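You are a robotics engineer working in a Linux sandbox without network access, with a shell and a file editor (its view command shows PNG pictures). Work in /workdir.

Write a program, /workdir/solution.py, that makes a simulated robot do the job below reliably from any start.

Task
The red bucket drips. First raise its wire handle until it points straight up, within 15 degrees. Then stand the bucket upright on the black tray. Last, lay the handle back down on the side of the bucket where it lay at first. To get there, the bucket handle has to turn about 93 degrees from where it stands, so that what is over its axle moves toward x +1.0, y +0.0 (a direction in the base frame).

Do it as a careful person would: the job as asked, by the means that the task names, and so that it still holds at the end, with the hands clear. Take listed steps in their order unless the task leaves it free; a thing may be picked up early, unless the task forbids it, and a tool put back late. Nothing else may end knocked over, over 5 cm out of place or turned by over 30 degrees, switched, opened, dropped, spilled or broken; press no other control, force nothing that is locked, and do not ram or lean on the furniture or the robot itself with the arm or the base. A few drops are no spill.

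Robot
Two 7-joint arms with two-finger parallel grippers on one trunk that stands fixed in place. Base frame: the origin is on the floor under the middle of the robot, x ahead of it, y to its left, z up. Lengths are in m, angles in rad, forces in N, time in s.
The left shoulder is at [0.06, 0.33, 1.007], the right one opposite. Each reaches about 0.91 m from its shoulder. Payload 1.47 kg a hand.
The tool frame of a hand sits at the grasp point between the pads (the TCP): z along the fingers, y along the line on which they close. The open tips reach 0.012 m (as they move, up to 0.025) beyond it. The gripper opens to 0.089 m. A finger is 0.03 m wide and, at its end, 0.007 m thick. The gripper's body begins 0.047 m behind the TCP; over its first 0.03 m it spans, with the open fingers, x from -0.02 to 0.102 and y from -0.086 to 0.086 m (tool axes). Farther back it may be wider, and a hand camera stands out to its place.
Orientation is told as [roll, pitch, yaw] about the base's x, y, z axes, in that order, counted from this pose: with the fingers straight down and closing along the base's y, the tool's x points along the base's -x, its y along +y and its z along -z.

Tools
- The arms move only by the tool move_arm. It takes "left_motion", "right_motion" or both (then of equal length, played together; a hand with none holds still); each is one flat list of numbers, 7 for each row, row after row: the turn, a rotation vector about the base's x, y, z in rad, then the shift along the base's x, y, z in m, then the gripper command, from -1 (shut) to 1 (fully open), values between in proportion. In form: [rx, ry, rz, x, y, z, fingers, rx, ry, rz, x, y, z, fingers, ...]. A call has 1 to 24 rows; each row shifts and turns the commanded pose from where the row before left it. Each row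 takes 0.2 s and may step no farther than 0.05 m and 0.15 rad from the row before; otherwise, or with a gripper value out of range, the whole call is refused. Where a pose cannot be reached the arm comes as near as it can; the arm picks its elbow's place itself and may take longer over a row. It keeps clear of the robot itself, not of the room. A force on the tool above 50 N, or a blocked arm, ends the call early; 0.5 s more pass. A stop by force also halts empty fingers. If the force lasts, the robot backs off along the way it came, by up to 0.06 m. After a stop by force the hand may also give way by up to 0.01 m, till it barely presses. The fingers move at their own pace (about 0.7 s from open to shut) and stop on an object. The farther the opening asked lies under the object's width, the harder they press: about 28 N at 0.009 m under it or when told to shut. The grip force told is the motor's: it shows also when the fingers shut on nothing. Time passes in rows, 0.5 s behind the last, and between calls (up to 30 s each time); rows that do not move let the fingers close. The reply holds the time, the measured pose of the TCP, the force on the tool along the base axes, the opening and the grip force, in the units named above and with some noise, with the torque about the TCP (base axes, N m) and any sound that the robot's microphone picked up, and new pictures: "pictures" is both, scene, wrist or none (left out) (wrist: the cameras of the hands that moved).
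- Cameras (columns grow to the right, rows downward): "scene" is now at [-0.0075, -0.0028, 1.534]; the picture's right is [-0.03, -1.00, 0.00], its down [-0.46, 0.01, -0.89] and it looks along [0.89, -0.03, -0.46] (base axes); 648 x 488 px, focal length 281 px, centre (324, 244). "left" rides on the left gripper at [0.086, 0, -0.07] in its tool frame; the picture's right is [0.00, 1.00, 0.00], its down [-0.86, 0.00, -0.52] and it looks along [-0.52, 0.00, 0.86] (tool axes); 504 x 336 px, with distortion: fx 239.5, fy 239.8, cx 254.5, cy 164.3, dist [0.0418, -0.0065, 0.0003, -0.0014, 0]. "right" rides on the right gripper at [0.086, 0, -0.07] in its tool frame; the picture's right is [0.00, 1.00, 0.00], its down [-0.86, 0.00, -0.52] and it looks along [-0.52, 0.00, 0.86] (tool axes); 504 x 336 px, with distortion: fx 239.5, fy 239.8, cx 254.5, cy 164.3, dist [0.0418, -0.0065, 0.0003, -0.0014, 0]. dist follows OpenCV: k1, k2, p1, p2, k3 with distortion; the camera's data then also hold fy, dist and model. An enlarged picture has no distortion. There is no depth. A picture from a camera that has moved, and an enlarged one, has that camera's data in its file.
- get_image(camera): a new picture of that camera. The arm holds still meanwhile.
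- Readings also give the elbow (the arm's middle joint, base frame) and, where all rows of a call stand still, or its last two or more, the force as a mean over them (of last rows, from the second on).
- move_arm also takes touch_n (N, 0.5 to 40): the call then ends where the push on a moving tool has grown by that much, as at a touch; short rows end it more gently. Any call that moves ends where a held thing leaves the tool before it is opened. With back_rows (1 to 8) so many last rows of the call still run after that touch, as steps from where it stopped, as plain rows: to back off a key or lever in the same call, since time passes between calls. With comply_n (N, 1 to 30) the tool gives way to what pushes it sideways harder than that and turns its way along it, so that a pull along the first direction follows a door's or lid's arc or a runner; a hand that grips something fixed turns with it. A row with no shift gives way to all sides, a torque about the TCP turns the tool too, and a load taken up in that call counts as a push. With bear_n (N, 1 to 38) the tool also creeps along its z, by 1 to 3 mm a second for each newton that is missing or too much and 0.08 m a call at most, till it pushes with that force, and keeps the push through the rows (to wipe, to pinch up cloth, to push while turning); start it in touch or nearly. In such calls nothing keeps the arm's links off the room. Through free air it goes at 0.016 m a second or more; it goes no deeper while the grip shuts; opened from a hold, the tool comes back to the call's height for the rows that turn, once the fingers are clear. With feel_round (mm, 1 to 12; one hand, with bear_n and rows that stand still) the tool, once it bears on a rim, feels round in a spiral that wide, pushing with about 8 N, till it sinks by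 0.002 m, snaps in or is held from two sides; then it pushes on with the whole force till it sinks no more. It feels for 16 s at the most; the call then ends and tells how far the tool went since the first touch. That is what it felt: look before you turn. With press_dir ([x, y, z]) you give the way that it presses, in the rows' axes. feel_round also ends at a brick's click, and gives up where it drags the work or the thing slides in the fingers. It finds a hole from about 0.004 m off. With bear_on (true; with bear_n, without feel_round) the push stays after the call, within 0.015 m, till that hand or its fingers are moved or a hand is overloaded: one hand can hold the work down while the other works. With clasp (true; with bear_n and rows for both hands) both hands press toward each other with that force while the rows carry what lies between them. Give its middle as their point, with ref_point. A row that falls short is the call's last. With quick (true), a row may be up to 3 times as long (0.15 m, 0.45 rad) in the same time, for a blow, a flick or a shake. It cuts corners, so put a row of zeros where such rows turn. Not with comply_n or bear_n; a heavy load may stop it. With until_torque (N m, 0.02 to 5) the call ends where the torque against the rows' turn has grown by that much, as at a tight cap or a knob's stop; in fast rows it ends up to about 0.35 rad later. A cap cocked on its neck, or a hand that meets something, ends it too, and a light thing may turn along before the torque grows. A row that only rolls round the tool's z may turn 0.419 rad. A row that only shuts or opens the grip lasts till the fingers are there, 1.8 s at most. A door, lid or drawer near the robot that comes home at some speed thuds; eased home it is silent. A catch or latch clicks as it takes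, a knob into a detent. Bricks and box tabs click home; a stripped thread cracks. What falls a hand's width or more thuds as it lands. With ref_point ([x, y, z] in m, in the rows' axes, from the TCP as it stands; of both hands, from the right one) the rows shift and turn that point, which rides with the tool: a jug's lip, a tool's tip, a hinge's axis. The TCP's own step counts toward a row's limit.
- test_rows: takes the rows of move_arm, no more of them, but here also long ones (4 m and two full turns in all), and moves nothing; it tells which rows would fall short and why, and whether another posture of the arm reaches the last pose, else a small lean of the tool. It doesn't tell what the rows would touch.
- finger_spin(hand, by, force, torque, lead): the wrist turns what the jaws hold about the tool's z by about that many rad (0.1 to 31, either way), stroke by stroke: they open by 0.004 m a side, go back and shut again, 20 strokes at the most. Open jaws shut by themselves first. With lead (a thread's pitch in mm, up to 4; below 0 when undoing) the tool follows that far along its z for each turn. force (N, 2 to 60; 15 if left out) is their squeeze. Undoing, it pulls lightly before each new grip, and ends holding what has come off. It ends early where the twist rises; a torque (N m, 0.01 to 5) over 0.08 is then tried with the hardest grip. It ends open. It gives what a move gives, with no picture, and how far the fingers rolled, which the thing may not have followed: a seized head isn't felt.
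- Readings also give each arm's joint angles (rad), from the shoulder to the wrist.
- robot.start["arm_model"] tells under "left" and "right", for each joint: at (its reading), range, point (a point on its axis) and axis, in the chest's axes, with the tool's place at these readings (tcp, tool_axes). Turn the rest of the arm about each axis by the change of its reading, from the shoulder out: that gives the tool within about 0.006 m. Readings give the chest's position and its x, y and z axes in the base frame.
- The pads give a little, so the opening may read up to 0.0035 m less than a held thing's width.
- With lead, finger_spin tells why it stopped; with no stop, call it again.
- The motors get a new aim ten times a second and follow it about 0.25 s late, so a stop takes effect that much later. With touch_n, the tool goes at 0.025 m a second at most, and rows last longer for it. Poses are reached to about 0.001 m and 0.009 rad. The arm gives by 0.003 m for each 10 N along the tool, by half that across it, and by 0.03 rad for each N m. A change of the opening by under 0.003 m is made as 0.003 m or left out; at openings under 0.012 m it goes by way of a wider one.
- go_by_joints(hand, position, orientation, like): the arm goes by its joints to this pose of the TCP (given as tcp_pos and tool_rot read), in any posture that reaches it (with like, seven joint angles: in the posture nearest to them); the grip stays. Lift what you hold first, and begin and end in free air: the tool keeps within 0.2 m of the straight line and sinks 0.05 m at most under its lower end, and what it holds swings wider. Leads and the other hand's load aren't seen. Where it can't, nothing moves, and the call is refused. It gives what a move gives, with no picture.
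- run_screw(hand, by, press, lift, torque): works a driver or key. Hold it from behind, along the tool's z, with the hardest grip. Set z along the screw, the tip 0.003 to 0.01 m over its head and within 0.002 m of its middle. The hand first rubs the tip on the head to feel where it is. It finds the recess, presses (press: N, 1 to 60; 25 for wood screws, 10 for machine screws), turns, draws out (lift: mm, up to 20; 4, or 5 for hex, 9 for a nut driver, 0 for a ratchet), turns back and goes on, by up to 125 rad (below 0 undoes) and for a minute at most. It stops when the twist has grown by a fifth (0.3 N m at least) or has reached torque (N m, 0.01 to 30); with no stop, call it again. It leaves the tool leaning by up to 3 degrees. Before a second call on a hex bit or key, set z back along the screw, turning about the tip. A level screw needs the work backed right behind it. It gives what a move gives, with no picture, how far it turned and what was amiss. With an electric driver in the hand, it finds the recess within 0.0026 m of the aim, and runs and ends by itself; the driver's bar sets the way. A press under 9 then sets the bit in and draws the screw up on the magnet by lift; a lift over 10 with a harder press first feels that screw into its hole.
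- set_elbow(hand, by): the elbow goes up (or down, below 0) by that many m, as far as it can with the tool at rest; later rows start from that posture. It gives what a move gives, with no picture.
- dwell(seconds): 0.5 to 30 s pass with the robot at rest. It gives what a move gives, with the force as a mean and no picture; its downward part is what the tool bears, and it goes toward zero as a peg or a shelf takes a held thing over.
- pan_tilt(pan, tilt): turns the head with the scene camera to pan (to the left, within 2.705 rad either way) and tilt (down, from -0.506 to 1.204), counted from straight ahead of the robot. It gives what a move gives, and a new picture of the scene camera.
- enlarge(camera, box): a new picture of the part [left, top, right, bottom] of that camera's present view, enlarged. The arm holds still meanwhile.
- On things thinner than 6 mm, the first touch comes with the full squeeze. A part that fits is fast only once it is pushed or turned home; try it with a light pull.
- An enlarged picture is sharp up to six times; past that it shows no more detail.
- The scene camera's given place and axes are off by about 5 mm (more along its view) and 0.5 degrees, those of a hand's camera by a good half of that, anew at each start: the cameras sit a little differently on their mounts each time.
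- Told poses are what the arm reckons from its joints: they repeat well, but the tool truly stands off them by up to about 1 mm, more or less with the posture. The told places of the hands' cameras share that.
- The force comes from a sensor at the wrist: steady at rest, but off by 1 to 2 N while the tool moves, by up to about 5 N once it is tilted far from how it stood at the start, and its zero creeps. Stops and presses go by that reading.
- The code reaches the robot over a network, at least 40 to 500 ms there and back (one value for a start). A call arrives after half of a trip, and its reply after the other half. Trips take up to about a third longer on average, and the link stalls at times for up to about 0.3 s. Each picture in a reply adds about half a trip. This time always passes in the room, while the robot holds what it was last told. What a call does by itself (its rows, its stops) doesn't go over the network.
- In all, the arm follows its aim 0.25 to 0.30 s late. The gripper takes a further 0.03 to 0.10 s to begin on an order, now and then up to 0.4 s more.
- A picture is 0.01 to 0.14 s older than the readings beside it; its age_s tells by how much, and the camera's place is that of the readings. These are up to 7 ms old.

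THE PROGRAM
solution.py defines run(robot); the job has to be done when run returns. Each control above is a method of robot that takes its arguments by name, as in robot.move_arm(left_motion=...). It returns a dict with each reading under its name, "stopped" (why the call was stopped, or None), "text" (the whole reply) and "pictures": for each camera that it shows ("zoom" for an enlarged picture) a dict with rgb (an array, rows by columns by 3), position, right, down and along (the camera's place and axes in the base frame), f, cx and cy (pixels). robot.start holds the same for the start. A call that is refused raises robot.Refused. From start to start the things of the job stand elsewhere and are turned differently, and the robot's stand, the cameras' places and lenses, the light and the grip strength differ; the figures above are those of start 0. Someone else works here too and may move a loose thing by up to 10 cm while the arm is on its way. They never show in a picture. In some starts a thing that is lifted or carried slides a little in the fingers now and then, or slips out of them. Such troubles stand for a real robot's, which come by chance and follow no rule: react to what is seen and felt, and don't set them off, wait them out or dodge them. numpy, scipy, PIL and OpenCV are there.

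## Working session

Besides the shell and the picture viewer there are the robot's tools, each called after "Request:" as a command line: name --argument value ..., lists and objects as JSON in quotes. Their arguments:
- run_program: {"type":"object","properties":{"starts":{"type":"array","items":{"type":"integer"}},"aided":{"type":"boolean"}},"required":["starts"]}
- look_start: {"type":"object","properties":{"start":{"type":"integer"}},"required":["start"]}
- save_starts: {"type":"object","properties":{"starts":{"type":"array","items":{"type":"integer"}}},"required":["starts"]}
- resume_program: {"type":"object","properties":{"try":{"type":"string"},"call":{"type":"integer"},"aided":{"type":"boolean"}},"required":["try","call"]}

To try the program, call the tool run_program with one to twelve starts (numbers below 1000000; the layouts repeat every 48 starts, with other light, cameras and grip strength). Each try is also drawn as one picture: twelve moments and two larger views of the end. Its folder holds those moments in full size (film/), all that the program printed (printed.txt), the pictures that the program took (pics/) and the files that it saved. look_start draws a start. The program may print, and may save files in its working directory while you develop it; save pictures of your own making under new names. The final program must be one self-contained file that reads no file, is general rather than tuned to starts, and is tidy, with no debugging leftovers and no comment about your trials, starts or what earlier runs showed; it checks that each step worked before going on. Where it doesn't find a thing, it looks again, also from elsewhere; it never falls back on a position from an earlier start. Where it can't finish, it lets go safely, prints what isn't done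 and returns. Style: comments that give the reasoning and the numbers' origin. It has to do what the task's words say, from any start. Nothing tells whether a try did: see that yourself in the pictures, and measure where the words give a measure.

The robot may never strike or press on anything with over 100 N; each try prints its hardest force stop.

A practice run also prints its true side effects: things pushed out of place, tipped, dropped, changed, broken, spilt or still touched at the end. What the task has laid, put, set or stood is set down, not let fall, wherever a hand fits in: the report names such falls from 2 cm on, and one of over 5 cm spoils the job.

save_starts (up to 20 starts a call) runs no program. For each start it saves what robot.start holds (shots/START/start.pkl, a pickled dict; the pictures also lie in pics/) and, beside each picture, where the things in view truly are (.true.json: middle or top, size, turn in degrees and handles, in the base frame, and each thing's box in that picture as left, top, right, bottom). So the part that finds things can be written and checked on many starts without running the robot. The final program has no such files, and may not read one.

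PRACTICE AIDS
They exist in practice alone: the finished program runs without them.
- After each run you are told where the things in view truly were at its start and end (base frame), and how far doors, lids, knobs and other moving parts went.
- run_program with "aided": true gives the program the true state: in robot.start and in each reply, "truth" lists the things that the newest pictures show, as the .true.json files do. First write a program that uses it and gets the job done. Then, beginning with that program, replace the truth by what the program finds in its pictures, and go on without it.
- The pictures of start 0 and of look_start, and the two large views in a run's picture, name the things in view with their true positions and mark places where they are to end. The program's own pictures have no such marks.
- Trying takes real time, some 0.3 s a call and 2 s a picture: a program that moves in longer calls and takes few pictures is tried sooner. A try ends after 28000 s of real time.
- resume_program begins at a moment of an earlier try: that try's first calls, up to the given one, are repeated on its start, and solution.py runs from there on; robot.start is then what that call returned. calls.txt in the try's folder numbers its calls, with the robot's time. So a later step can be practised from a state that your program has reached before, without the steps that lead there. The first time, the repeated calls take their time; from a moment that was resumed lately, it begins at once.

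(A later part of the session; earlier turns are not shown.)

```bash
cd /workdir; sed -n 1,420p solution.py
```

```text
"""Raise the red bucket's handle, stand the bucket on the black tray, lay the handle down again.

Seeing: things are found by laying their known outlines over the pictures and moving them till
they sit on the colour edges. The head camera gives the overview, the hand cameras the last
millimetres.

Moving: a wall cupboard hangs just behind the raised handle, so the hands come in level, with one
finger above the handle's grip and one below. To swing the handle, the grip rests loosely on the
lower finger: the bucket is light, and a pinch would drag it along with every small error.

The arms make two trips: one raises the handle, the other carries the bucket and lays the handle
down. Before and after each, and after any setback, both hands are parked and a fresh look tells
what is still to do. So a thing that was moved, or that slipped, is taken up where it now is.

Units are m, rad and N, in the base frame unless said otherwise.
"""
import cv2
import numpy as np
from scipy.spatial.transform import Rotation

rad = np.radians
UP = np.array([0.0, 0.0, 1.0])

# Sizes of the things, measured. Where they stand is always taken from the pictures.
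COUNTER_Z = 0.948
TRAY_HEIGHT = 0.014
AXLE_HEIGHT = 0.245     # the handle's axle over the bucket's foot
HANDLE_RADIUS = 0.145   # from that axle to the middle of the white grip
GRIP_RADIUS = 0.0102
DOME_RADIUS = 0.105     # the lid of the bin at the back of the counter ...
DOME_HEIGHT = 0.231     # ... and its middle over the counter

# The handle's swing counts from straight up toward the robot, the side where it lies at first.
LYING = rad(93)         # from the task
STANDING = rad(15)      # the task's tolerance
UPRIGHT = rad(1.5)      # the hinge's friction holds about 6 degrees; err to the side within reach
OVER_RIM = rad(66)      # here the grip is 0.04 over the rim: room for the finger under it

FULL_OPENING = 0.0888
WIDE = 0.05             # 0.015 a side to come and go round the grip
SLACK = 0.03            # 0.005 a side: the grip can slide on the pads but not get away
TIP_REACH = 0.024       # of the nearly shut fingertips beyond the TCP
CRADLE = rad(25)        # fingers tilted down so far can push the grip over the top of its arc

LIFT = TRAY_HEIGHT + 0.011  # just clear of the tray's rim, so that a slip is hardly a fall
WEIGHT = 4.3                # of the bucket

# A parked hand is higher than the raised handle, short of the counter and out of the head's view.
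PARK_X, PARK_Z = 0.39, 1.38
REACH = 0.83  # what the arm's 0.91 leave on the level, with the grip 0.33 over the shoulder


class Setback(Exception):
    """A step cannot go on as planned; the hand withdraws and the robot looks afresh."""


def spin(x=0.0, y=0.0, z=0.0):
    """The rotation matrix of a rotation vector."""
    return cv2.Rodrigues(np.array([x, y, z], float))[0]


# ---------------------------------------------------------------------------------------------
# Shapes. A shape maps a state to convex parts, nearest first: (points, shade, spacing), where
# spacing is the distance between the marks at which the part's outline is tested.

def turned(profile, sides=48):
    """Points on a body of revolution about z, from its profile of (radius, z)."""
    angle = np.linspace(0, 2 * np.pi, sides, endpoint=False)
    return np.vstack([np.column_stack([r * np.cos(angle), r * np.sin(angle), np.full(sides, z)])
                      for r, z in profile])


# The bucket, from the middle of its axle: x toward the spout, y along the axle.
LIP = np.vstack([turned([(0.1407, 0.010), (0.1365, 0.0205)]), [0.15, -0.01, 0.021], [0.15, 0.01, 0.021]])
WALL = turned([(0.1323, 0.010), (0.105, -0.243)])
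GRIP = turned([(r, end * y) for r, y in ((GRIP_RADIUS, 0), (0.009, 0.041), (0.0043, 0.045))
               for end in (-1, 1)], 24)[:, [0, 2, 1]] + HANDLE_RADIUS * UP
# The tray, from the middle of its underside: 0.2 by 0.27, the corners rounded by 0.03.
TRAY = np.vstack([turned([(0.03, TRAY_HEIGHT), (0.027, 0)], 24) + [x, y, 0]
                  for x in (-0.07, 0.07) for y in (-0.105, 0.105)])
# The bin's lid, from its middle, and the corners of the tab on its front.
DOME = DOME_RADIUS * turned([(np.cos(a), np.sin(a)) for a in np.linspace(0, 1.5, 9)], 32)
TAB = np.array([[-0.124, -0.02, 0.011], [-0.124, 0.02, 0.011]])
# The ends of the fully open fingers, in the tool frame.
FINGERS = [np.array([[x, side * y, z] for x in (-0.0145, 0.0145) for y in (0.0444, 0.0519)
                     for z in (-0.034, 0.011)]) for side in (-1, 1)]


class Bucket:
    """The bucket's pose. Its state is [x, y, z of the axle, yaw, roll, pitch, swing]."""

    def __init__(self, state):
        self.state = np.array(state, float)
        self.axle, (self.yaw, roll, pitch, self.swing) = self.state[:3], self.state[3:]
        self.axes = spin(roll, pitch) @ spin(z=self.yaw)
        self.tilt = np.hypot(roll, pitch)
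        self.foot = self.beside(0, -AXLE_HEIGHT)
        # The swing at which the handle is vertical; not zero if the bucket leans.
        self.plumb = np.arctan2(-self.axes[2, 0], self.axes[2, 2])

    def beside(self, out, up):
        """The point so far out on the robot's side of the axle, and so far up."""
        return self.axle + self.axes @ [-out, 0, up]

    def grip(self, swing=None):
        swing = self.swing if swing is None else swing
        return self.beside(HANDLE_RADIUS * np.sin(swing), HANDLE_RADIUS * np.cos(swing))

    def swung(self, swing):
        return Bucket(np.r_[self.state[:6], swing])

    def shifted(self, by):
        return Bucket(np.r_[self.axle + by, self.state[3:]])

    def hanging(self):
        """The bucket without a lean, at the height at which it is carried."""
        z = COUNTER_Z + LIFT + AXLE_HEIGHT
        return Bucket(np.r_[self.foot[:2], z, self.yaw, 0, 0, self.swing - self.plumb])


def grip_shape(state):
    bucket = Bucket(state)
    return [(bucket.axle + GRIP @ (bucket.axes @ spin(y=-bucket.swing)).T, 'white', 0.003)]


def body_shape(state):
    bucket = Bucket(state)
    return [(bucket.axle + part @ bucket.axes.T, 'red', 0.01) for part in (LIP, WALL)]


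def bucket_shape(state):
    return grip_shape(state) + body_shape(state)


def tray_shape(state):
    """The state is [x, y, z, yaw]; at yaw 0 a long side faces the robot."""
    return [(state[:3] + TRAY @ spin(z=state[3]).T, 'black', 0.007)]


def dome_shape(state):
    return [(state + DOME, 'black', 0.01)]


# ---------------------------------------------------------------------------------------------
# Seeing

class View:
    """A picture, freed of distortion, as maps of how much a pixel has each shade."""

    def __init__(self, picture, offset=(0, 0, 0), afar=False):
        self.axes = np.array([picture[name] for name in ('right', 'down', 'along')])
        self.position = picture['position'] + np.array(offset) @ self.axes
        self.focal = np.array([picture['f'], picture.get('fy', picture['f'])])
        self.centre = np.array([picture['cx'], picture['cy']])
        rgb = np.asarray(picture['rgb'])
        self.size = rgb.shape[1::-1]
        if picture.get('dist') is not None:
            lens = np.diag([*self.focal, 1.0])
            lens[:2, 2] = self.centre
            maps = cv2.initUndistortRectifyMap(lens, np.array(picture['dist'], float), None, lens,
                                               self.size, cv2.CV_32FC1)
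            rgb = cv2.remap(rgb, *maps, cv2.INTER_LINEAR, borderMode=cv2.BORDER_REPLICATE)
        colour = cv2.GaussianBlur(rgb.astype(np.float32), (0, 0), 0.7)
        r, g, b = colour.transpose(2, 0, 1)
        most, least = colour.max(2), colour.min(2)

        def ramps(*values):  # not thresholds: only where a map drops counts, so the light may differ
            return np.clip(values, 0, 1).prod(0)

        self.shades = {
            'red': ramps(1.5 * (r - np.maximum(g, b)) / (r + 10)),
            'white': (b / 200) ** 2 * ramps(1 - 2.5 * (np.maximum(r, g) - b) / (most + 10)),  # not beige
            'black': ramps(1.3 - r / 130, 1 + 3 * (b - r) / (b + r + 10)),  # dark and not brown
            'finger': ramps(1.5 - most / 60),
        }
        # From near, the grip's shaded side has to count too, so add whatever is grey and not dark.
        # From afar that would merge the grip with the pale wall.
        if not afar:
            self.shades['white'] += 2 * ramps(least / 120, 1 - 2.5 * (most - least) / (most + 10))

    def depth(self, points):
        return (points - self.position) @ self.axes[2]

    def scale(self, points):
        """Pixels to the metre at these points."""
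        return self.focal[0] / np.maximum(self.depth(points), 0.01)

    def project(self, points):
        local = (points - self.position) @ self.axes.T
        return self.centre + self.focal * local[..., :2] / np.maximum(local[..., 2:], 0.01)

    def shade(self, name, pixels):
        """The map's values at a 2D array of pixels; NaN where hidden or out of the picture."""
        pixels = pixels.astype(np.float32)
        return cv2.remap(self.shades[name], pixels[..., 0], pixels[..., 1], cv2.INTER_LINEAR,
                         borderValue=np.nan)

    def hide(self, parts):
        """Blank out what stands in front, so that its edges aren't taken for another thing's."""
        mask = np.zeros(self.size[::-1], np.uint8)
        for points, _, _ in parts:
            cv2.fillConvexPoly(mask, cv2.convexHull(self.project(points).round().astype(np.int32)), 1)
        for shade in self.shades.values():
            shade[mask > 0] = np.nan


class Outline:
    """Evenly spaced marks round a convex part as the view sees it, with their outward normals."""

    def __init__(self, view, points, spacing):
        pixels = view.project(points)
        corners = cv2.convexHull(pixels.astype(np.float32), returnPoints=False)[:, 0]
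        following = np.roll(corners, -1)
        sides = pixels[following] - pixels[corners]
        self.corners = pixels[corners]
        self.outward = sides[:, ::-1] * [1, -1] / np.linalg.norm(sides, axis=1)[:, None]
        run = np.r_[0, np.linalg.norm(points[following] - points[corners], axis=1).cumsum()]
        at = np.interp(np.arange(0, run[-1] - 1e-6, spacing), run, np.arange(len(run)))
        side = at.astype(int)
        self.ends = np.column_stack([corners[side], following[side]])
        self.share, self.normals = (at - side)[:, None], self.outward[side]

    def marks(self, points):
        """The marks on the part, whose points may have moved a little since."""
        return points[self.ends[:, 0]] * (1 - self.share) + points[self.ends[:, 1]] * self.share

    def keep(self, which):
        self.ends, self.share, self.normals = self.ends[which], self.share[which], self.normals[which]

    def covers(self, pixels):
        """Which pixels lie inside, or within the two pixels that an edge is blurred by."""
        return (pixels @ self.outward.T - (self.corners * self.outward).sum(1)).max(1) < 2


def outlines(view, parts):
    """The parts' outlines, less the marks behind a nearer part or against one of like shade."""
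    lines = [Outline(view, points, spacing) for points, _, spacing in parts]
    for k, (points, shade, _) in enumerate(parts):
        for j, other in enumerate(lines):
            if j < k or (j > k and parts[j][1] == shade):
                lines[k].keep(~other.covers(view.project(lines[k].marks(points))))
    return lines


def contrast(view, shape, state, step, shifts=np.zeros((1, 3))):
    """For each shift of the shape, how much more of its shade lies a step inside its outline than
    outside. It is a mean over the marks in view, so a half hidden thing can win; 30 marks of no
    contrast are counted in, so that a mere sliver can't."""
    parts, drops = shape(state), [np.zeros((len(shifts), 30))]
    for line, (points, shade, _) in zip(outlines(view, parts), parts):
        marks = line.marks(points)
        if len(marks):
            pixels = view.project(marks + shifts[:, None])
            across = step * view.scale(marks)[:, None] * line.normals
            drops.append(view.shade(shade, pixels - across) - view.shade(shade, pixels + across))
    return np.nanmean(np.hstack(drops), axis=1)


def search(view, shape, guesses, spread, step):
    """The state of most contrast among the guesses and their level shifts by up to spread."""
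    ticks = np.arange(-spread, spread + step / 2, step)
    shifts = np.array([(x, y, 0) for x in ticks for y in ticks])
    scores = np.array([contrast(view, shape, guess, step, shifts) for guess in guesses])
    guess, shift = np.unravel_index(scores.argmax(), scores.shape)
    return np.r_[guesses[guess][:3] + shifts[shift], guesses[guess][3:]]


def edges(view, marks, normals, shade, reach):
    """Look along each mark's normal for the place where the shade drops most, the nearer the
    better. Gives its offset in pixels, the drop, the pixels searched and if the mark is in view."""
    if not len(marks):
        return np.zeros((4, 0))
    steps = np.linspace(-1, 1, 41)
    span = np.maximum(reach * view.scale(marks), 5)
    offsets = span[:, None] * steps
    profile = view.shade(shade, view.project(marks)[:, None] + offsets[..., None] * normals[:, None])
    kernel = np.array([[1, 2, 3, 3, 2, 1, 0, -1, -2, -3, -3, -2, -1]], np.float32) / 12
    drop = cv2.filter2D(profile, -1, kernel, borderType=cv2.BORDER_REPLICATE)
    in_view, drop = np.isfinite(drop[:, len(steps) // 2]), np.nan_to_num(drop)
    best = np.arange(len(marks)), np.argmax(drop * (1 - 0.5 * steps ** 2), axis=1)
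    return np.array([offsets[best], drop[best], span, in_view])


def fit(view, shape, guess, leeway, reaches):
    """Move the shape onto the edges, sought within ever shorter reaches. leeway tells how far off
    each number of the guess may be, so what the picture doesn't show stays as guessed.
    Gives the state and, for each part, the share of its marks in view that lie on an edge."""
    state, leeway = np.array(guess, float), np.array(leeway)
    for reach in reaches:
        parts = shape(state)
        lines = outlines(view, parts)
        seen = [edges(view, line.marks(points), line.normals, shade, reach)
                for line, (points, shade, _) in zip(lines, parts)]
        offset, drop, span, _ = np.hstack(seen)

        def along_normals(moved):
            return np.hstack([(view.project(line.marks(part[0])) * line.normals).sum(1)
                              for line, part in zip(lines, shape(moved))])

        now = along_normals(state)
        slopes = np.column_stack([along_normals(state + 1e-3 * step) - now for step in np.diag(leeway)]) / 1e-3
        change = np.zeros(len(state))
        # Least squares in which faint edges, and more and more those that disagree, count little.
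        for tolerance in (0.6, 0.4, 0.25, 0.25):
            miss = (offset - slopes @ change) / (tolerance * span)
            weight = (np.clip(drop / 0.3, 0, 1) / (1 + miss ** 2) / (0.5 * span)) ** 2
            change = np.linalg.solve(slopes.T @ (slopes * weight[:, None]) + np.eye(len(state)),
                                     slopes.T @ (weight * offset) + (guess - state) / leeway)
        state += change * leeway
    # A few marks alone prove nothing, so count at least 15.
    return state, [np.sum((abs(offset) < 0.4 * span) & (drop > 0.12) & (in_view > 0)) / max(in_view.sum(), 15)
                   for offset, drop, span, in_view in seen]


# Squares of 0.2 that cover the counter as far as the arms reach.
PATCHES = [(x, y) for x in (0.52, 0.72) for y in (-0.4, -0.2, 0, 0.2, 0.4, 0.6)]
FAR_REACHES = (0.03, 0.02, 0.015)           # for a whole picture, some 0.003 to the pixel
NEAR_REACHES = (0.015, 0.01, 0.006, 0.004)  # for an enlarged one


class Camera:
    def __init__(self, robot, name, offset=(0, 0, 0)):
        self.robot, self.name, self.offset = robot, name, offset

    def view(self):
        return View(self.robot.get_image(camera=self.name)['pictures'][self.name], self.offset)

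    def close_up(self, view, point):
        """An enlarged view of 0.27 round the point: the bucket fits in with its handle raised."""
        half = 0.27 * view.scale(point) * np.array([4 / 3, 1])
        box = np.clip(view.project(point) + [-half, half], 0, view.size).astype(int)
        if np.any(box[1] - box[0] < 40):
            raise Setback(f'the place is outside the picture of the {self.name} camera')
        reply = self.robot.enlarge(camera=self.name, box=box.ravel().tolist())
        return View(reply['pictures']['zoom'], self.offset, afar=True)

    def find_body(self):
        """The bucket without regard to its handle, and the enlarged view of it."""
        view = self.view()
        height = COUNTER_Z + AXLE_HEIGHT + LIFT / 2  # midway between standing and carried
        leeway = [0.03, 0.03, 0.015, 0.01, 0.03, 0.03, 0.01]
        state = search(view, body_shape, [np.r_[patch, height, 0, 0, 0, 0] for patch in PATCHES], 0.1, 0.01)
        state, _ = fit(view, body_shape, state, leeway, FAR_REACHES)
        view = self.close_up(view, state[:3] - 0.04 * UP)
        state, (_, wall) = fit(view, body_shape, state, leeway, NEAR_REACHES)
        if wall < 0.6:
            raise Setback('no upright red bucket is in sight')
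        return Bucket(state), view

    def find_bucket(self, last_yaw):
        """The bucket with its handle, which can only stay lying or nearly upright. The body is
        round, so the yaw comes from the grip as well. A raised grip hardly shows it, so there the
        fit starts from the yaw last seen."""
        body, view = self.find_body()
        lying = [(rad(yaw), LYING) for yaw in range(-48, 49, 4)]
        raised = [(last_yaw, rad(swing)) for swing in range(-10, 11, 2)]
        guesses = [np.r_[body.axle, yaw, body.state[4:6], swing] for yaw, swing in lying + raised]
        state = search(view, grip_shape, guesses, 0, 0.006)
        leeway = [0.01, 0.01, 0.01, 0.1, 0.03, 0.03, 0.1 if abs(state[6]) < STANDING else 0.01]
        state, (grip, _, _) = fit(view, bucket_shape, state, leeway, NEAR_REACHES[1:])
        if grip < 0.55:
            raise Setback("the handle's white grip is not in sight")
        return Bucket(state)

    def find_tray(self, bucket, lifted, last_seen):
        """The tray's state. The counter is taken to lie so far under the bucket as that is lifted,
        so the camera's error is the same for both. Where the bucket covers the tray, a corner may
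        be all that shows among other dark things, so several places are fitted and compared."""
        counter_z = bucket.foot[2] - lifted
        view = self.view()
        view.hide(body_shape(bucket.state))
        leeway = [0.03, 0.03, 0.001, 0.2]
        guesses = [search(view, tray_shape, [np.r_[patch, counter_z, rad(yaw)] for yaw in range(-75, 91, 15)],
                          0.1, 0.01) for patch in PATCHES]
        if last_seen is not None:
            guesses.append(np.r_[last_seen[:2], counter_z, last_seen[3]])
        state = max((fit(view, tray_shape, guess, leeway, FAR_REACHES)[0] for guess in guesses),
                    key=lambda state: contrast(view, tray_shape, state, 0.006)[0])
        view = self.close_up(view, state[:3])
        view.hide(body_shape(bucket.state))
        state, (match,) = fit(view, tray_shape, state, leeway, NEAR_REACHES[:3])
        if match < 0.65:
            raise Setback('the black tray is not in sight')
        return state

    def find_dome(self, bucket, tray):
        """The middle of the bin's lid, or None if none shows behind the tray."""
        view = self.view()
        view.hide(body_shape(bucket.state))
        guesses = [tray[:3] + [x, y, DOME_HEIGHT] for x in (0.2, 0.4) for y in (-0.2, 0, 0.2)]
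        state = search(view, dome_shape, guesses, 0.1, 0.01)
        view = self.close_up(view, state)
        view.hide(body_shape(bucket.state))
        state, (match,) = fit(view, dome_shape, state, [0.03, 0.03, 0.008], (0.02, *NEAR_REACHES[:2]))
        return state if match > 0.5 else None


def mount_error(picture):
    """How far a hand camera truly sits from its told place, in its own axes. That is some 0.003,
    too much to get a fingertip between grip and rim; the open fingers in its picture show it."""
    view = View(picture)
    # The camera's axes and place in the tool frame, from the robot's description.
    tool_axes = view.axes.T @ [[0, 1, 0], [-0.856, 0, -0.517], [-0.517, 0, 0.856]]
    tcp = view.position - tool_axes @ [0.0863, 0, -0.0702]

    def fingers(offset):
        return [(tcp + finger @ tool_axes.T - offset @ view.axes, 'finger', 0.001) for finger in FINGERS]

    offset, match = fit(view, fingers, np.zeros(3), [0.003, 0.003, 0.004], (0.012, 0.008, 0.005, 0.003, 0.002, 0.002))
    return offset if min(match) > 0.3 else np.zeros(3)


# ---------------------------------------------------------------------------------------------
# Moving. A pose is (place of the TCP, matrix of the tool's axes).

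DOWNWARD = np.diag([-1.0, 1.0, -1.0])  # the tool's axes at roll, pitch and yaw zero


class Hand:
    def __init__(self, robot, name):
```

```bash
cd /workdir; sed -n 420,799p solution.py
```

```text
    def __init__(self, robot, name):
        self.robot, self.name = robot, name
        self.side = 1 if name == 'left' else -1
        self.shoulder = np.array([0.06, self.side * 0.33])  # seen from above
        self.camera = Camera(robot, name, mount_error(robot.start['pictures'][name]))
        # Fingers ahead and one over the other, the camera on the side toward the robot's middle.
        self.level = np.array([[0, 0, 1], [-self.side, 0, 0], [0, -self.side, 0]])
        self.reply, self.opening = robot.start, FULL_OPENING
        self.aim = self.pose()  # rows count from the commanded pose, so keep track of it

    def read(self, what):
        return np.array(self.reply[f'{self.name}_{what}'])

    def pose(self):
        return self.read('tcp_pos'), Rotation.from_euler('xyz', self.read('tool_rot')).as_matrix() @ DOWNWARD

    def holding(self):
        """If the shut fingers have the grip, be it behind the pads, where they shut 0.007 farther."""
        return -0.01 < self.read('opening') - 2 * GRIP_RADIUS < 0.006

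    def on_pads(self):
        return abs(self.read('opening') - 2 * GRIP_RADIUS) < 0.004  # the pads give by up to 0.0035

    def load(self):
        """The downward force on the tool, taken at rest, where the sensor is steady."""
        self.reply = self.robot.dwell(seconds=0.6)
        return -self.read('ft_force')[2]

    def move(self, *poses, step=0.03, turn=0.1):
        """Go through the poses in straight lines, by at most step and turn in a row of 0.2 s.
        Then check that the hand got there and, if it is shut, that it has the handle's grip."""
        rows = []
        for goal, goal_axes in poses:
            shift, twist = goal - self.aim[0], Rotation.from_matrix(goal_axes @ self.aim[1].T).as_rotvec()
            count = int(np.ceil(max(np.linalg.norm(shift) / step, np.linalg.norm(twist) / turn, 1)))
            rows += [np.r_[twist / count, shift / count, 2 * self.opening / FULL_OPENING - 1]] * count
            self.aim = goal, goal_axes
        for first in range(0, len(rows), 24):
            motion = np.concatenate(rows[first:first + 24]).tolist()
            self.reply = self.robot.move_arm(**{f'{self.name}_motion': motion}, pictures='none')
            if self.reply['stopped']:
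                self.aim = self.pose()
                raise Setback(f'the {self.name} arm was stopped: {self.reply["stopped"]}')
        if np.linalg.norm(self.pose()[0] - self.aim[0]) > 0.008:
            self.aim = self.pose()
            raise Setback(f'the {self.name} hand fell short of its goal')
        if self.opening == 0 and not self.holding():
            raise Setback(f'the grip is not in the shut {self.name} hand')

    def shift(self, by, **pace):
        self.move((self.aim[0] + by, self.aim[1]), **pace)

    def jaws(self, opening):
        self.opening = opening
        self.move(self.aim)

    def free_pose(self, x, y, z, pitch, inward):
        """A pose on this hand's side, the fingers tilted down by pitch and turned inward."""
        return np.array([x, self.side * y, z]), spin(z=-self.side * inward) @ spin(y=pitch) @ self.level

    def unfold(self):
        """The arm starts with its shoulder so turned that the first joint reaches its limit before
        the elbow points ahead. Give the first and third joints half a turn each, at a pose with
        the upper arm nearly vertical, where the tool hardly moves by that."""
        self.move(self.free_pose(0.3, 0.33, 1.375, rad(90), 0), step=0.04, turn=0.14)
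        orientation = Rotation.from_matrix(self.aim[1] @ DOWNWARD).as_euler('xyz')
        try:
            self.reply = self.robot.go_by_joints(hand=self.name, position=self.aim[0].tolist(),
                                                 orientation=orientation.tolist(),
                                                 like=[-1.5, 0.31, 2.29, 0.74, -0.44, 2.57, -1.14])
        except self.robot.Refused:
            print(f'The {self.name} arm keeps its first posture, with less reach.')
        self.aim = self.pose()

    def lower_elbow(self, z):
        """Left to itself the elbow creeps up till hand and forearm are in line, where the wrist
        has to flip. Bring it down to this height; the tool stays where it is."""
        if self.read('elbow')[2] > z + 0.01:
            self.reply = self.robot.set_elbow(hand=self.name, by=float(z - self.read('elbow')[2]))

    def overhead(self, pose):
        """The pose at the parking height, and no nearer to the robot than when parked. By way of
        it the wrist passes in front of the shoulder; over it, the elbow would swing round."""
        return np.array([max(pose[0][0], PARK_X), pose[0][1], PARK_Z]), pose[1]

    def park(self):
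        self.move(self.free_pose(PARK_X, 0.42, PARK_Z, 0, rad(25)), step=0.04, turn=0.12)
        self.lower_elbow(0.97)  # just under the shoulder, and still short of the second joint's limit

    def let_go(self, bucket):
        """Open as far as there is room over the rim: should the bucket rock as it is let go, the
        wire must not come to lie behind the lower pad, where it would catch."""
        self.jaws(FULL_OPENING if self.aim[0][2] > bucket.axle[2] + 0.12 else WIDE)

    def back_out(self, bucket):
        """Draw the open fingers off the handle and rise to the parking height."""
        self.shift(-0.035 * self.aim[1][:, 2], step=0.012)
        if self.aim[0][2] > bucket.axle[2] + 0.05:
            # Should the handle tip after the lower finger, it slides off within this way.
            self.shift(-0.1 * bucket.axes[:, 0], step=0.02)
        else:
            self.shift(0.08 * UP)
        self.move(self.overhead(self.aim))

    def at(self, bucket, point, ahead, above=0.0, pitch=0.0, skew=0.0):
        """The pose that has the point so far ahead of the TCP and so far above it, the fingers
        turned by skew from square to the axle, then tilted down about the axle by pitch."""
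        frame = bucket.axes @ spin(y=pitch) @ spin(z=skew)
        return point - frame @ [ahead, 0, above], frame @ self.level

    def cradling(self, bucket, start, end):
        """Poses 5 degrees apart along the handle's arc, with the grip resting on the lower pad."""
        return [self.at(bucket, bucket.grip(swing), 0.005, GRIP_RADIUS - SLACK / 2, CRADLE)
                for swing in np.linspace(start, end, int(abs(end - start) / rad(5)) + 2)]

    def past_rim(self, bucket):
        """Poses from under the lying grip to over the rim. The lower fingertip keeps 0.143 from
        the bucket's axis, between the rim (0.139) and where the grip would drop off it (0.149),
        and the fingers tilt down only once it is as high as the rim."""
        return [self.at(bucket, bucket.beside(0.143, up), TIP_REACH, -SLACK / 2, rad(pitch))
                for up, pitch in ((-0.023, 0), (0, 0), (0.016, 10), (0.031, 20))]

    def look(self, expected):
        """The bucket as the hand camera sees it, if it is about as expected."""
        leeway = [0.01, 0.01, 0.006, 0.05, 0.015, 0.015, 0.01 if expected.swing == LYING else 0.05]
        state, (grip, *body) = fit(self.camera.view(), bucket_shape, expected.state, leeway,
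                                   (0.025, *NEAR_REACHES, 0.003))
        bucket = Bucket(state)
        # The fingers hide part of the outlines, and the head camera may be 0.015 off.
        if min(grip, max(body)) < 0.45 or np.linalg.norm(bucket.grip() - expected.grip()) > 0.03:
            raise Setback('the bucket or its handle is not where it should be')
        return bucket


# ---------------------------------------------------------------------------------------------
# The job

STEPS = ('raise the handle', 'stand the bucket on the tray', 'lay the handle down')


def stands_on(bucket, tray):
    """If the bucket is upright with its middle well inside the tray. Its foot is a little wider
    than the tray, so it stands level on both rims or leans by 3 degrees on one."""
    across, along, _ = (bucket.foot - tray[:3]) @ spin(z=tray[3])
    return abs(across) < 0.05 and abs(along) < 0.06 and bucket.tilt < rad(7)


def spot_on(tray, bucket, dome):
    """Where on the tray the bucket should go. 0.003 short of the middle it sits level on both rims.
    But the bin may stand so close behind that the bucket would push its lid or the tab on it:
    then make room, rather along the tray than across it, where the bucket comes to lean."""
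    offsets = np.array([(x, y, 0) for x in (-0.003, -0.022) for y in np.linspace(-0.025, 0.025, 11)])
    spots = tray[:3] + offsets @ spin(z=tray[3]).T
    cost = np.linalg.norm(offsets * [1, 0.2, 0], axis=1)
    if dome is not None:
        axles = spots[:, None] + (TRAY_HEIGHT + AXLE_HEIGHT) * UP - dome
        lip_to_lid = np.linalg.norm(axles + LIP @ spin(z=bucket.yaw).T, axis=2).min(1) - DOME_RADIUS
        wall_to_tab = np.linalg.norm(axles - TAB, axis=2).min(1) - 0.132  # the wall's radius there
        cost -= 3 * np.minimum(np.minimum(lip_to_lid, wall_to_tab), 0)
    return spots[cost.argmin()]


class Job:
    # The head's (pan, tilt): first on the middle of the counter, then to either side.
    GAZES = ((0.05, 0.55), (0.45, 0.7), (-0.35, 0.7))

    def __init__(self, robot):
        self.robot = robot
        self.head = Camera(robot, 'scene')
        self.left, self.right = Hand(robot, 'left'), Hand(robot, 'right')
        self.yaw, self.tray, self.dome = 0.0, None, None  # as last seen
        self.left_to_do = STEPS

    def with_head(self, find):
        """What find makes of the head camera, from another gaze if need be."""
        for pan, tilt in self.GAZES:
            self.robot.pan_tilt(pan=pan, tilt=tilt)
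            try:
                return find(self.head)
            except Setback as setback:
                reason = setback
        raise reason

    def survey(self):
        """Find the things with the head, or else with a hand held out toward the counter's edge.
        Gives the bucket."""
        def find(camera):
            bucket = camera.find_bucket(self.yaw)
            placed = self.tray is not None and stands_on(bucket, self.tray)
            self.tray = camera.find_tray(bucket, TRAY_HEIGHT if placed else 0, self.tray)
            self.yaw = bucket.yaw
            if self.dome is None and not placed:  # on the tray, the bucket hides the bin
                self.dome = camera.find_dome(bucket, self.tray)
            return bucket

        try:
            return self.with_head(find)
        except Setback as setback:
            reason = setback
        for hand in (self.left, self.right):
            hand.move(hand.free_pose(0.33, 0.2, 1.42, rad(25), rad(60)))
            try:
                return find(hand.camera)
            except Setback as setback:
                reason = setback
            finally:
                hand.park()
        raise reason

    def raise_handle(self, hand, bucket):
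        """Lift the grip on the lower finger, first past the rim and then along its arc."""
        bucket = bucket.swung(LYING)
        hand.opening = SLACK
        hand.move(hand.overhead(hand.at(bucket, bucket.grip(), 0.09)))
        for distance in (0.09, 0.05):  # the first leaves room for the head camera's error
            hand.move(hand.at(bucket, bucket.grip(), distance))
            bucket = hand.look(bucket).swung(LYING)
        hand.move(*hand.past_rim(bucket), hand.cradling(bucket, OVER_RIM, 0)[0], step=0.006, turn=0.05)
        bucket = hand.look(bucket.swung(OVER_RIM))
        # Near the top 0.001 of height makes a degree, so do the last few degrees by sight.
        nearly = bucket.plumb + rad(6)
        hand.move(*hand.cradling(bucket, OVER_RIM, nearly), step=0.015)
        bucket = hand.look(bucket.swung(nearly))
        turn = spin(*bucket.axes[:, 1] * (bucket.swing - bucket.plumb - UPRIGHT))
        place, axes = hand.aim
        hand.move((bucket.axle + turn @ (place - bucket.axle), turn @ axes), step=0.004)

    def carry_and_lay(self, hand, bucket):
        """Stand the bucket on the tray and go straight on to lay the handle down: over a bucket
        on the tray's narrow rims, a handle left alone might creep and fall to the far side."""
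        bucket = self.carry(hand, bucket, self.travel_to_tray)
        if not hand.on_pads():
            raise Setback('the grip has slid behind the pads')
        seen = self.find_at_tray(TRAY_HEIGHT)
        if not stands_on(seen, self.tray):
            raise Setback('the bucket has not come to stand on the tray')
        print('The bucket stands on the tray.')
        self.left_to_do = STEPS[2:]
        # Only the head sees how the bucket leans; the hand knows better where it is.
        bucket = hand.look(Bucket(np.r_[bucket.state[:4], seen.state[4:6], seen.plumb + UPRIGHT]))
        hand.jaws(SLACK)
        self.lay_handle(hand, bucket)

    def bring_within_reach(self, hand, bucket):
        """Carry the bucket toward the tray, for the other hand to go on from. 0.06 gains that
        hand some 0.04 and still ends short of the tray's rim."""
        way = (self.tray[:3] - bucket.axle) * [1, 1, 0]
        self.carry(hand, bucket, lambda hand, _: hand.shift(0.06 * way / np.linalg.norm(way), step=0.018))

    def carry(self, hand, bucket, travel):
        """Lift the bucket by its raised handle, travel with it and set it down, still holding on.
        Gives the bucket where it should be by then."""
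        # To reach across, the fingers point away from the shoulder, as far as the pads still
        # cover the grip. They tilt up a little, so that a slipping grip rolls inward, not out.
        x, y = bucket.axle[:2] - hand.shoulder
        stance = dict(pitch=rad(-5), skew=np.clip(np.arctan2(y, x) - bucket.yaw, rad(-35), rad(35)))
        hand.opening = WIDE
        hand.move(hand.at(bucket, bucket.grip(), 0.08, **stance))
        hand.lower_elbow(COUNTER_Z + 0.15)
        bucket = hand.look(bucket)
        hand.move(hand.at(bucket, bucket.grip(), 0.005, **stance), step=0.012)
        hand.jaws(0)
        # After a slip it may stand or lean on the tray's rim. The pinch would keep that lean, and
        # the bucket would lurch when let go; so right it in the air.
        hanging = bucket.hanging()
        aloft = hand.at(hanging, hanging.grip(), 0.005, **stance)
        try:
            hand.move((hand.aim[0] + LIFT * UP, hand.aim[1]), aloft, step=0.005)
            travel(hand, hand.look(hanging))
        finally:
            if hand.holding():
                self.set_down(hand, aloft[0][2] - LIFT)
        return hanging.shifted(hand.aim[0] - aloft[0])

    def travel_to_tray(self, hand, bucket):
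        # Keep 0.03 nearer to the robot than either end, clear of the things at the back.
        way = spot_on(self.tray, bucket, self.dome) - bucket.axle
        lane = min(way[0], 0) - 0.03
        place, axes = hand.aim
        hand.move(*[(place + [lane, share * way[1], 0], axes) for share in (0.1, 1)], step=0.018)
        # The rest goes by sight: the tray may have been moved, or the grip have slid.
        for _ in range(4):
            seen = self.find_at_tray(LIFT)
            way = (spot_on(self.tray, bucket, self.dome) - seen.axle) * [1, 1, 0]
            hand.shift(way, step=0.008)
            if np.linalg.norm(way) < 0.02:  # too short a shift to have gone wrong
                break

    def find_at_tray(self, lifted):
        """Find the held bucket, which is given back, and the tray as it lies now. Both are taken
        from the same camera, so that its error cancels."""
        def find(camera):
            bucket, _ = camera.find_body()
            self.tray = camera.find_tray(bucket, lifted, self.tray)
            return bucket

        return self.with_head(find)

    def set_down(self, hand, counter_level):
        """Lower the bucket till most of its weight is off the hand, at most to the counter.
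        The arm yields 0.0015 for 10 N across the tool, which sets the size of the steps."""
        load = hand.load()
        hand.shift(-0.005 * UP, step=0.003)
        while hand.load() > load - 0.7 * WEIGHT and hand.aim[0][2] > counter_level:
            hand.shift(-0.0015 * UP)

    def reach_and_lay(self, hand, bucket):
        """For a bucket that a setback has left on the tray with its handle up."""
        hand.opening = WIDE
        hand.move(hand.at(bucket, bucket.grip(), 0.07, pitch=CRADLE))
        self.lay_handle(hand, hand.look(bucket))

    def lay_handle(self, hand, bucket):
        # Tilted down, the upper fingertip reaches behind the grip. Drawn straight back, it tips
        # the handle over its balance and onto the lower pad, which is at 18 degrees.
        hand.move(hand.at(bucket, bucket.grip(), 0.003, 0.001, CRADLE), step=0.012)
        hand.jaws(SLACK)
        bucket = hand.look(bucket)
        tipped, *arc = hand.cradling(bucket, bucket.plumb + rad(18), OVER_RIM)
        hand.move(tipped, step=0.006)
        hand.move(*arc, step=0.015)
        bucket = hand.look(bucket.swung(OVER_RIM))
        hand.move(*hand.past_rim(bucket)[:0:-1], step=0.006, turn=0.05)
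        # The lower finger sinks away as the jaws open, and leaves the handle on its stop.
        hand.opening = WIDE
        hand.move(hand.at(bucket, bucket.grip(LYING), 0.022), step=0.004)

    def withdraw(self, hand, bucket):
        """Let go and park. Each part is tried even if the one before was cut short."""
        for part in (lambda: hand.let_go(bucket), lambda: hand.back_out(bucket), hand.park):
            try:
                part()
            except Setback as setback:
                print(f'While letting go, {setback}.')

    def next_trip(self, bucket):
        """The trip that is due and the hand for it, or None if all is done."""
        nearer = self.left if bucket.axle[1] > 0 else self.right
        standing, placed = abs(bucket.swing - bucket.plumb) < STANDING, stands_on(bucket, self.tray)
        print(f'The handle is at {np.degrees(bucket.swing):.0f} degrees; the bucket leans by '
              f'{np.degrees(bucket.tilt):.0f} and is {"on" if placed else "off"} the tray.')
        if not standing:
            self.left_to_do = () if placed else STEPS
            return None if placed else (self.raise_handle, nearer)
        self.left_to_do = STEPS[2:] if placed else STEPS[1:]
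        # A bucket that a slip has left well off its spot is placed anew while the handle is up.
        if placed and np.linalg.norm((spot_on(self.tray, bucket, self.dome) - bucket.foot)[:2]) < 0.025:
            return self.reach_and_lay, nearer
        hand = self.left if self.tray[1] > 0 else self.right
        if np.linalg.norm(bucket.axle[:2] - hand.shoulder) > REACH:
            return self.bring_within_reach, nearer
        return self.carry_and_lay, hand

    def do(self):
        """Tells if the job got done. A Setback out of here leaves both hands free."""
        for hand in (self.left, self.right):
            hand.unfold()
            hand.park()
        for _ in range(10):  # two trips and the last look, and the rest for setbacks
            bucket = self.survey()
            due = self.next_trip(bucket)
            if due is None:
                return True
            trip, hand = due
            try:
                trip(hand, bucket)
            except Setback as setback:
                print(f'Setback: {setback}.')
            self.withdraw(hand, bucket)
        return False


def run(robot):
    job = Job(robot)
    try:
        done = job.do()
    except Setback as setback:
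        print(f'Setback: {setback}.')
        done = False
    print('Done.' if done else f'Not done: {", ".join(job.left_to_do)}.')
```

View /workdir/runs/034_start3021/film.png

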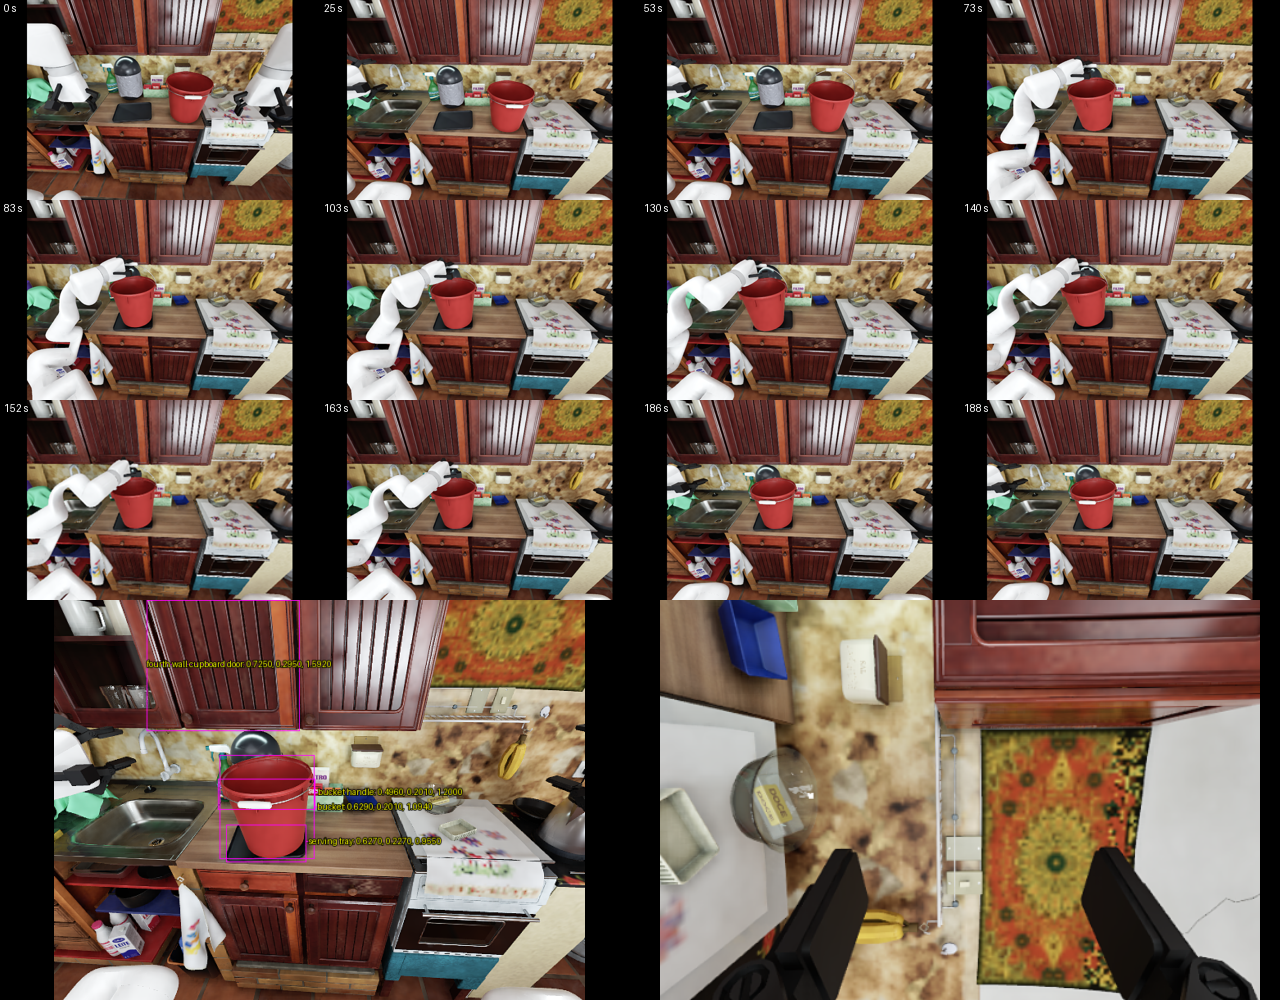

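```bash
cd /workdir; ls runs/034_start3021/pics | grep -v json | tr '\n' ' '; echo; ls runs/034_start3021/film; for d in runs/033_* runs/034_*; do echo "== $d: $(tr '\n' '|' < $d/printed.txt)"; done
```

```text
000_left.png 000_right.png 000_scene.png 012_scene.png 013_scene.png 014_zoom.png 015_scene.png 016_zoom.png 017_scene.png 018_zoom.png 022_right.png 024_right.png 027_right.png 029_right.png 039_scene.png 040_scene.png 041_zoom.png 042_scene.png 043_zoom.png 047_left.png 052_left.png 055_scene.png 056_scene.png 057_zoom.png 058_scene.png 059_zoom.png 061_scene.png 062_scene.png 063_zoom.png 064_scene.png 065_zoom.png 067_scene.png 068_scene.png 069_zoom.png 070_scene.png 071_zoom.png 091_scene.png 092_scene.png 093_zoom.png 094_scene.png 095_zoom.png 103_scene.png 104_scene.png 105_zoom.png 106_scene.png 107_zoom.png 109_left.png 114_left.png 116_scene.png 117_scene.png 118_zoom.png 119_scene.png 120_zoom.png 122_scene.png 123_scene.png 124_zoom.png 125_scene.png 126_zoom.png 128_scene.png 129_scene.png 130_zoom.png 131_scene.png 132_zoom.png 134_scene.png 135_scene.png 136_zoom.png 137_scene.png 138_zoom.png 157_scene.png 158_scene.png 159_zoom.png 160_scene.png 161_zoom.png 162_left.png 166_left.png 170_left.png 179_scene.png 180_scene.png 181_zoom.png 182_scene.png 183_zoom.png 
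00_0s.png
01_25s.png
02_53s.png
03_73s.png
04_83s.png
05_103s.png
06_130s.png
07_140s.png
08_152s.png
09_163s.png
10_186s.png
11_188s.png
== runs/033_start3000: The handle is at 93 degrees; the bucket leans by 0 and is off the tray.|The handle is at 2 degrees; the bucket leans by 0 and is off the tray.|The bucket stands on the tray.|The handle is at 93 degrees; the bucket leans by 3 and is on the tray.|Done.|
== runs/033_start3001: The handle is at 93 degrees; the bucket leans by 0 and is off the tray.|The handle is at 2 degrees; the bucket leans by 0 and is off the tray.|The bucket stands on the tray.|The handle is at 93 degrees; the bucket leans by 0 and is on the tray.|Done.|
== runs/033_start3002: The handle is at 93 degrees; the bucket leans by 0 and is off the tray.|The handle is at 2 degrees; the bucket leans by 1 and is off the tray.|The bucket stands on the tray.|The handle is at 93 degrees; the bucket leans by 3 and is on the tray.|Done.|
== runs/033_start3003: The handle is at 93 degrees; the bucket leans by 0 and is off the tray.|The handle is at 2 degrees; the bucket leans by 0 and is off the tray.|The bucket stands on the tray.|The handle is at 93 degrees; the bucket leans by 0 and is on the tray.|Done.|
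== runs/033_start3004: The handle is at 93 degrees; the bucket leans by 0 and is off the tray.|The handle is at 3 degrees; the bucket leans by 1 and is off the tray.|The bucket stands on the tray.|The handle is at 93 degrees; the bucket leans by 0 and is on the tray.|Done.|
== runs/033_start3005: The handle is at 93 degrees; the bucket leans by 0 and is off the tray.|The handle is at 1 degrees; the bucket leans by 0 and is off the tray.|The bucket stands on the tray.|The handle is at 93 degrees; the bucket leans by 0 and is on the tray.|Done.|
== runs/033_start3006: The handle is at 93 degrees; the bucket leans by 1 and is off the tray.|The handle is at 3 degrees; the bucket leans by 1 and is off the tray.|The bucket stands on the tray.|The handle is at 93 degrees; the bucket leans by 1 and is on the tray.|Done.|
== runs/033_start3007: The handle is at 93 degrees; the bucket leans by 1 and is off the tray.|The handle is at 2 degrees; the bucket leans by 1 and is off the tray.|The bucket stands on the tray.|The handle is at 93 degrees; the bucket leans by 0 and is on the tray.|Done.|
== runs/033_start3008: The handle is at 93 degrees; the bucket leans by 0 and is off the tray.|The handle is at 3 degrees; the bucket leans by 0 and is off the tray.|The bucket stands on the tray.|The handle is at 93 degrees; the bucket leans by 3 and is on the tray.|Done.|
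== runs/033_start3009: The handle is at 93 degrees; the bucket leans by 0 and is off the tray.|The handle is at 3 degrees; the bucket leans by 1 and is off the tray.|The bucket stands on the tray.|The handle is at 93 degrees; the bucket leans by 1 and is on the tray.|Done.|
== runs/033_start3010: The handle is at 93 degrees; the bucket leans by 0 and is off the tray.|The handle is at 2 degrees; the bucket leans by 1 and is off the tray.|The bucket stands on the tray.|The handle is at 93 degrees; the bucket leans by 0 and is on the tray.|Done.|
== runs/033_start3011: The handle is at 93 degrees; the bucket leans by 0 and is off the tray.|The handle is at 3 degrees; the bucket leans by 0 and is off the tray.|The bucket stands on the tray.|The handle is at 93 degrees; the bucket leans by 0 and is on the tray.|Done.|
== runs/034_start3012: The handle is at 93 degrees; the bucket leans by 1 and is off the tray.|The handle is at 2 degrees; the bucket leans by 1 and is off the tray.|The handle is at 3 degrees; the bucket leans by 1 and is off the tray.|The bucket stands on the tray.|The handle is at 93 degrees; the bucket leans by 1 and is on the tray.|Done.|
== runs/034_start3013: The handle is at 93 degrees; the bucket leans by 1 and is off the tray.|The handle is at 2 degrees; the bucket leans by 1 and is off the tray.|The bucket stands on the tray.|The handle is at 93 degrees; the bucket leans by 1 and is on the tray.|Done.|
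== runs/034_start3017: The handle is at 93 degrees; the bucket leans by 0 and is off the tray.|The handle is at 3 degrees; the bucket leans by 0 and is off the tray.|The bucket stands on the tray.|The handle is at 93 degrees; the bucket leans by 0 and is on the tray.|Done.|
== runs/034_start3019: The handle is at 93 degrees; the bucket leans by 0 and is off the tray.|The handle is at 1 degrees; the bucket leans by 1 and is off the tray.|The bucket stands on the tray.|The handle is at 93 degrees; the bucket leans by 3 and is on the tray.|Done.|
== runs/034_start3021: The handle is at 93 degrees; the bucket leans by 0 and is off the tray.|The handle is at 5 degrees; the bucket leans by 1 and is off the tray.|Setback: the bucket has not come to stand on the tray.|The handle is at 3 degrees; the bucket leans by 0 and is off the tray.|The bucket stands on the tray.|The handle is at 93 degrees; the bucket leans by 0 and is on the tray.|Done.|
== runs/034_start3024: The handle is at 93 degrees; the bucket leans by 0 and is off the tray.|The handle is at 1 degrees; the bucket leans by 0 and is off the tray.|The bucket stands on the tray.|The handle is at 93 degrees; the bucket leans by 0 and is on the tray.|Done.|
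== runs/034_start3026: The handle is at 93 degrees; the bucket leans by 1 and is off the tray.|The handle is at 5 degrees; the bucket leans by 1 and is off the tray.|The bucket stands on the tray.|The handle is at 93 degrees; the bucket leans by 2 and is on the tray.|Done.|
== runs/034_start3028: The handle is at 93 degrees; the bucket leans by 1 and is off the tray.|The handle is at 2 degrees; the bucket leans by 1 and is off the tray.|The bucket stands on the tray.|The handle is at 93 degrees; the bucket leans by 1 and is on the tray.|Done.|
== runs/034_start3034: The handle is at 93 degrees; the bucket leans by 0 and is off the tray.|The handle is at 2 degrees; the bucket leans by 1 and is off the tray.|The bucket stands on the tray.|The handle is at 93 degrees; the bucket leans by 1 and is on the tray.|Done.|
== runs/034_start3041: The handle is at 93 degrees; the bucket leans by 0 and is off the tray.|The handle is at 1 degrees; the bucket leans by 0 and is off the tray.|The bucket stands on the tray.|The handle is at 93 degrees; the bucket leans by 1 and is on the tray.|Done.|
== runs/034_start3043: The handle is at 93 degrees; the bucket leans by 1 and is off the tray.|The handle is at 3 degrees; the bucket leans by 1 and is off the tray.|The bucket stands on the tray.|The handle is at 93 degrees; the bucket leans by 1 and is on the tray.|Done.|
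== runs/034_start3044: The handle is at 93 degrees; the bucket leans by 0 and is off the tray.|The handle is at 3 degrees; the bucket leans by 1 and is off the tray.|The bucket stands on the tray.|The handle is at 93 degrees; the bucket leans by 3 and is on the tray.|Done.|
```

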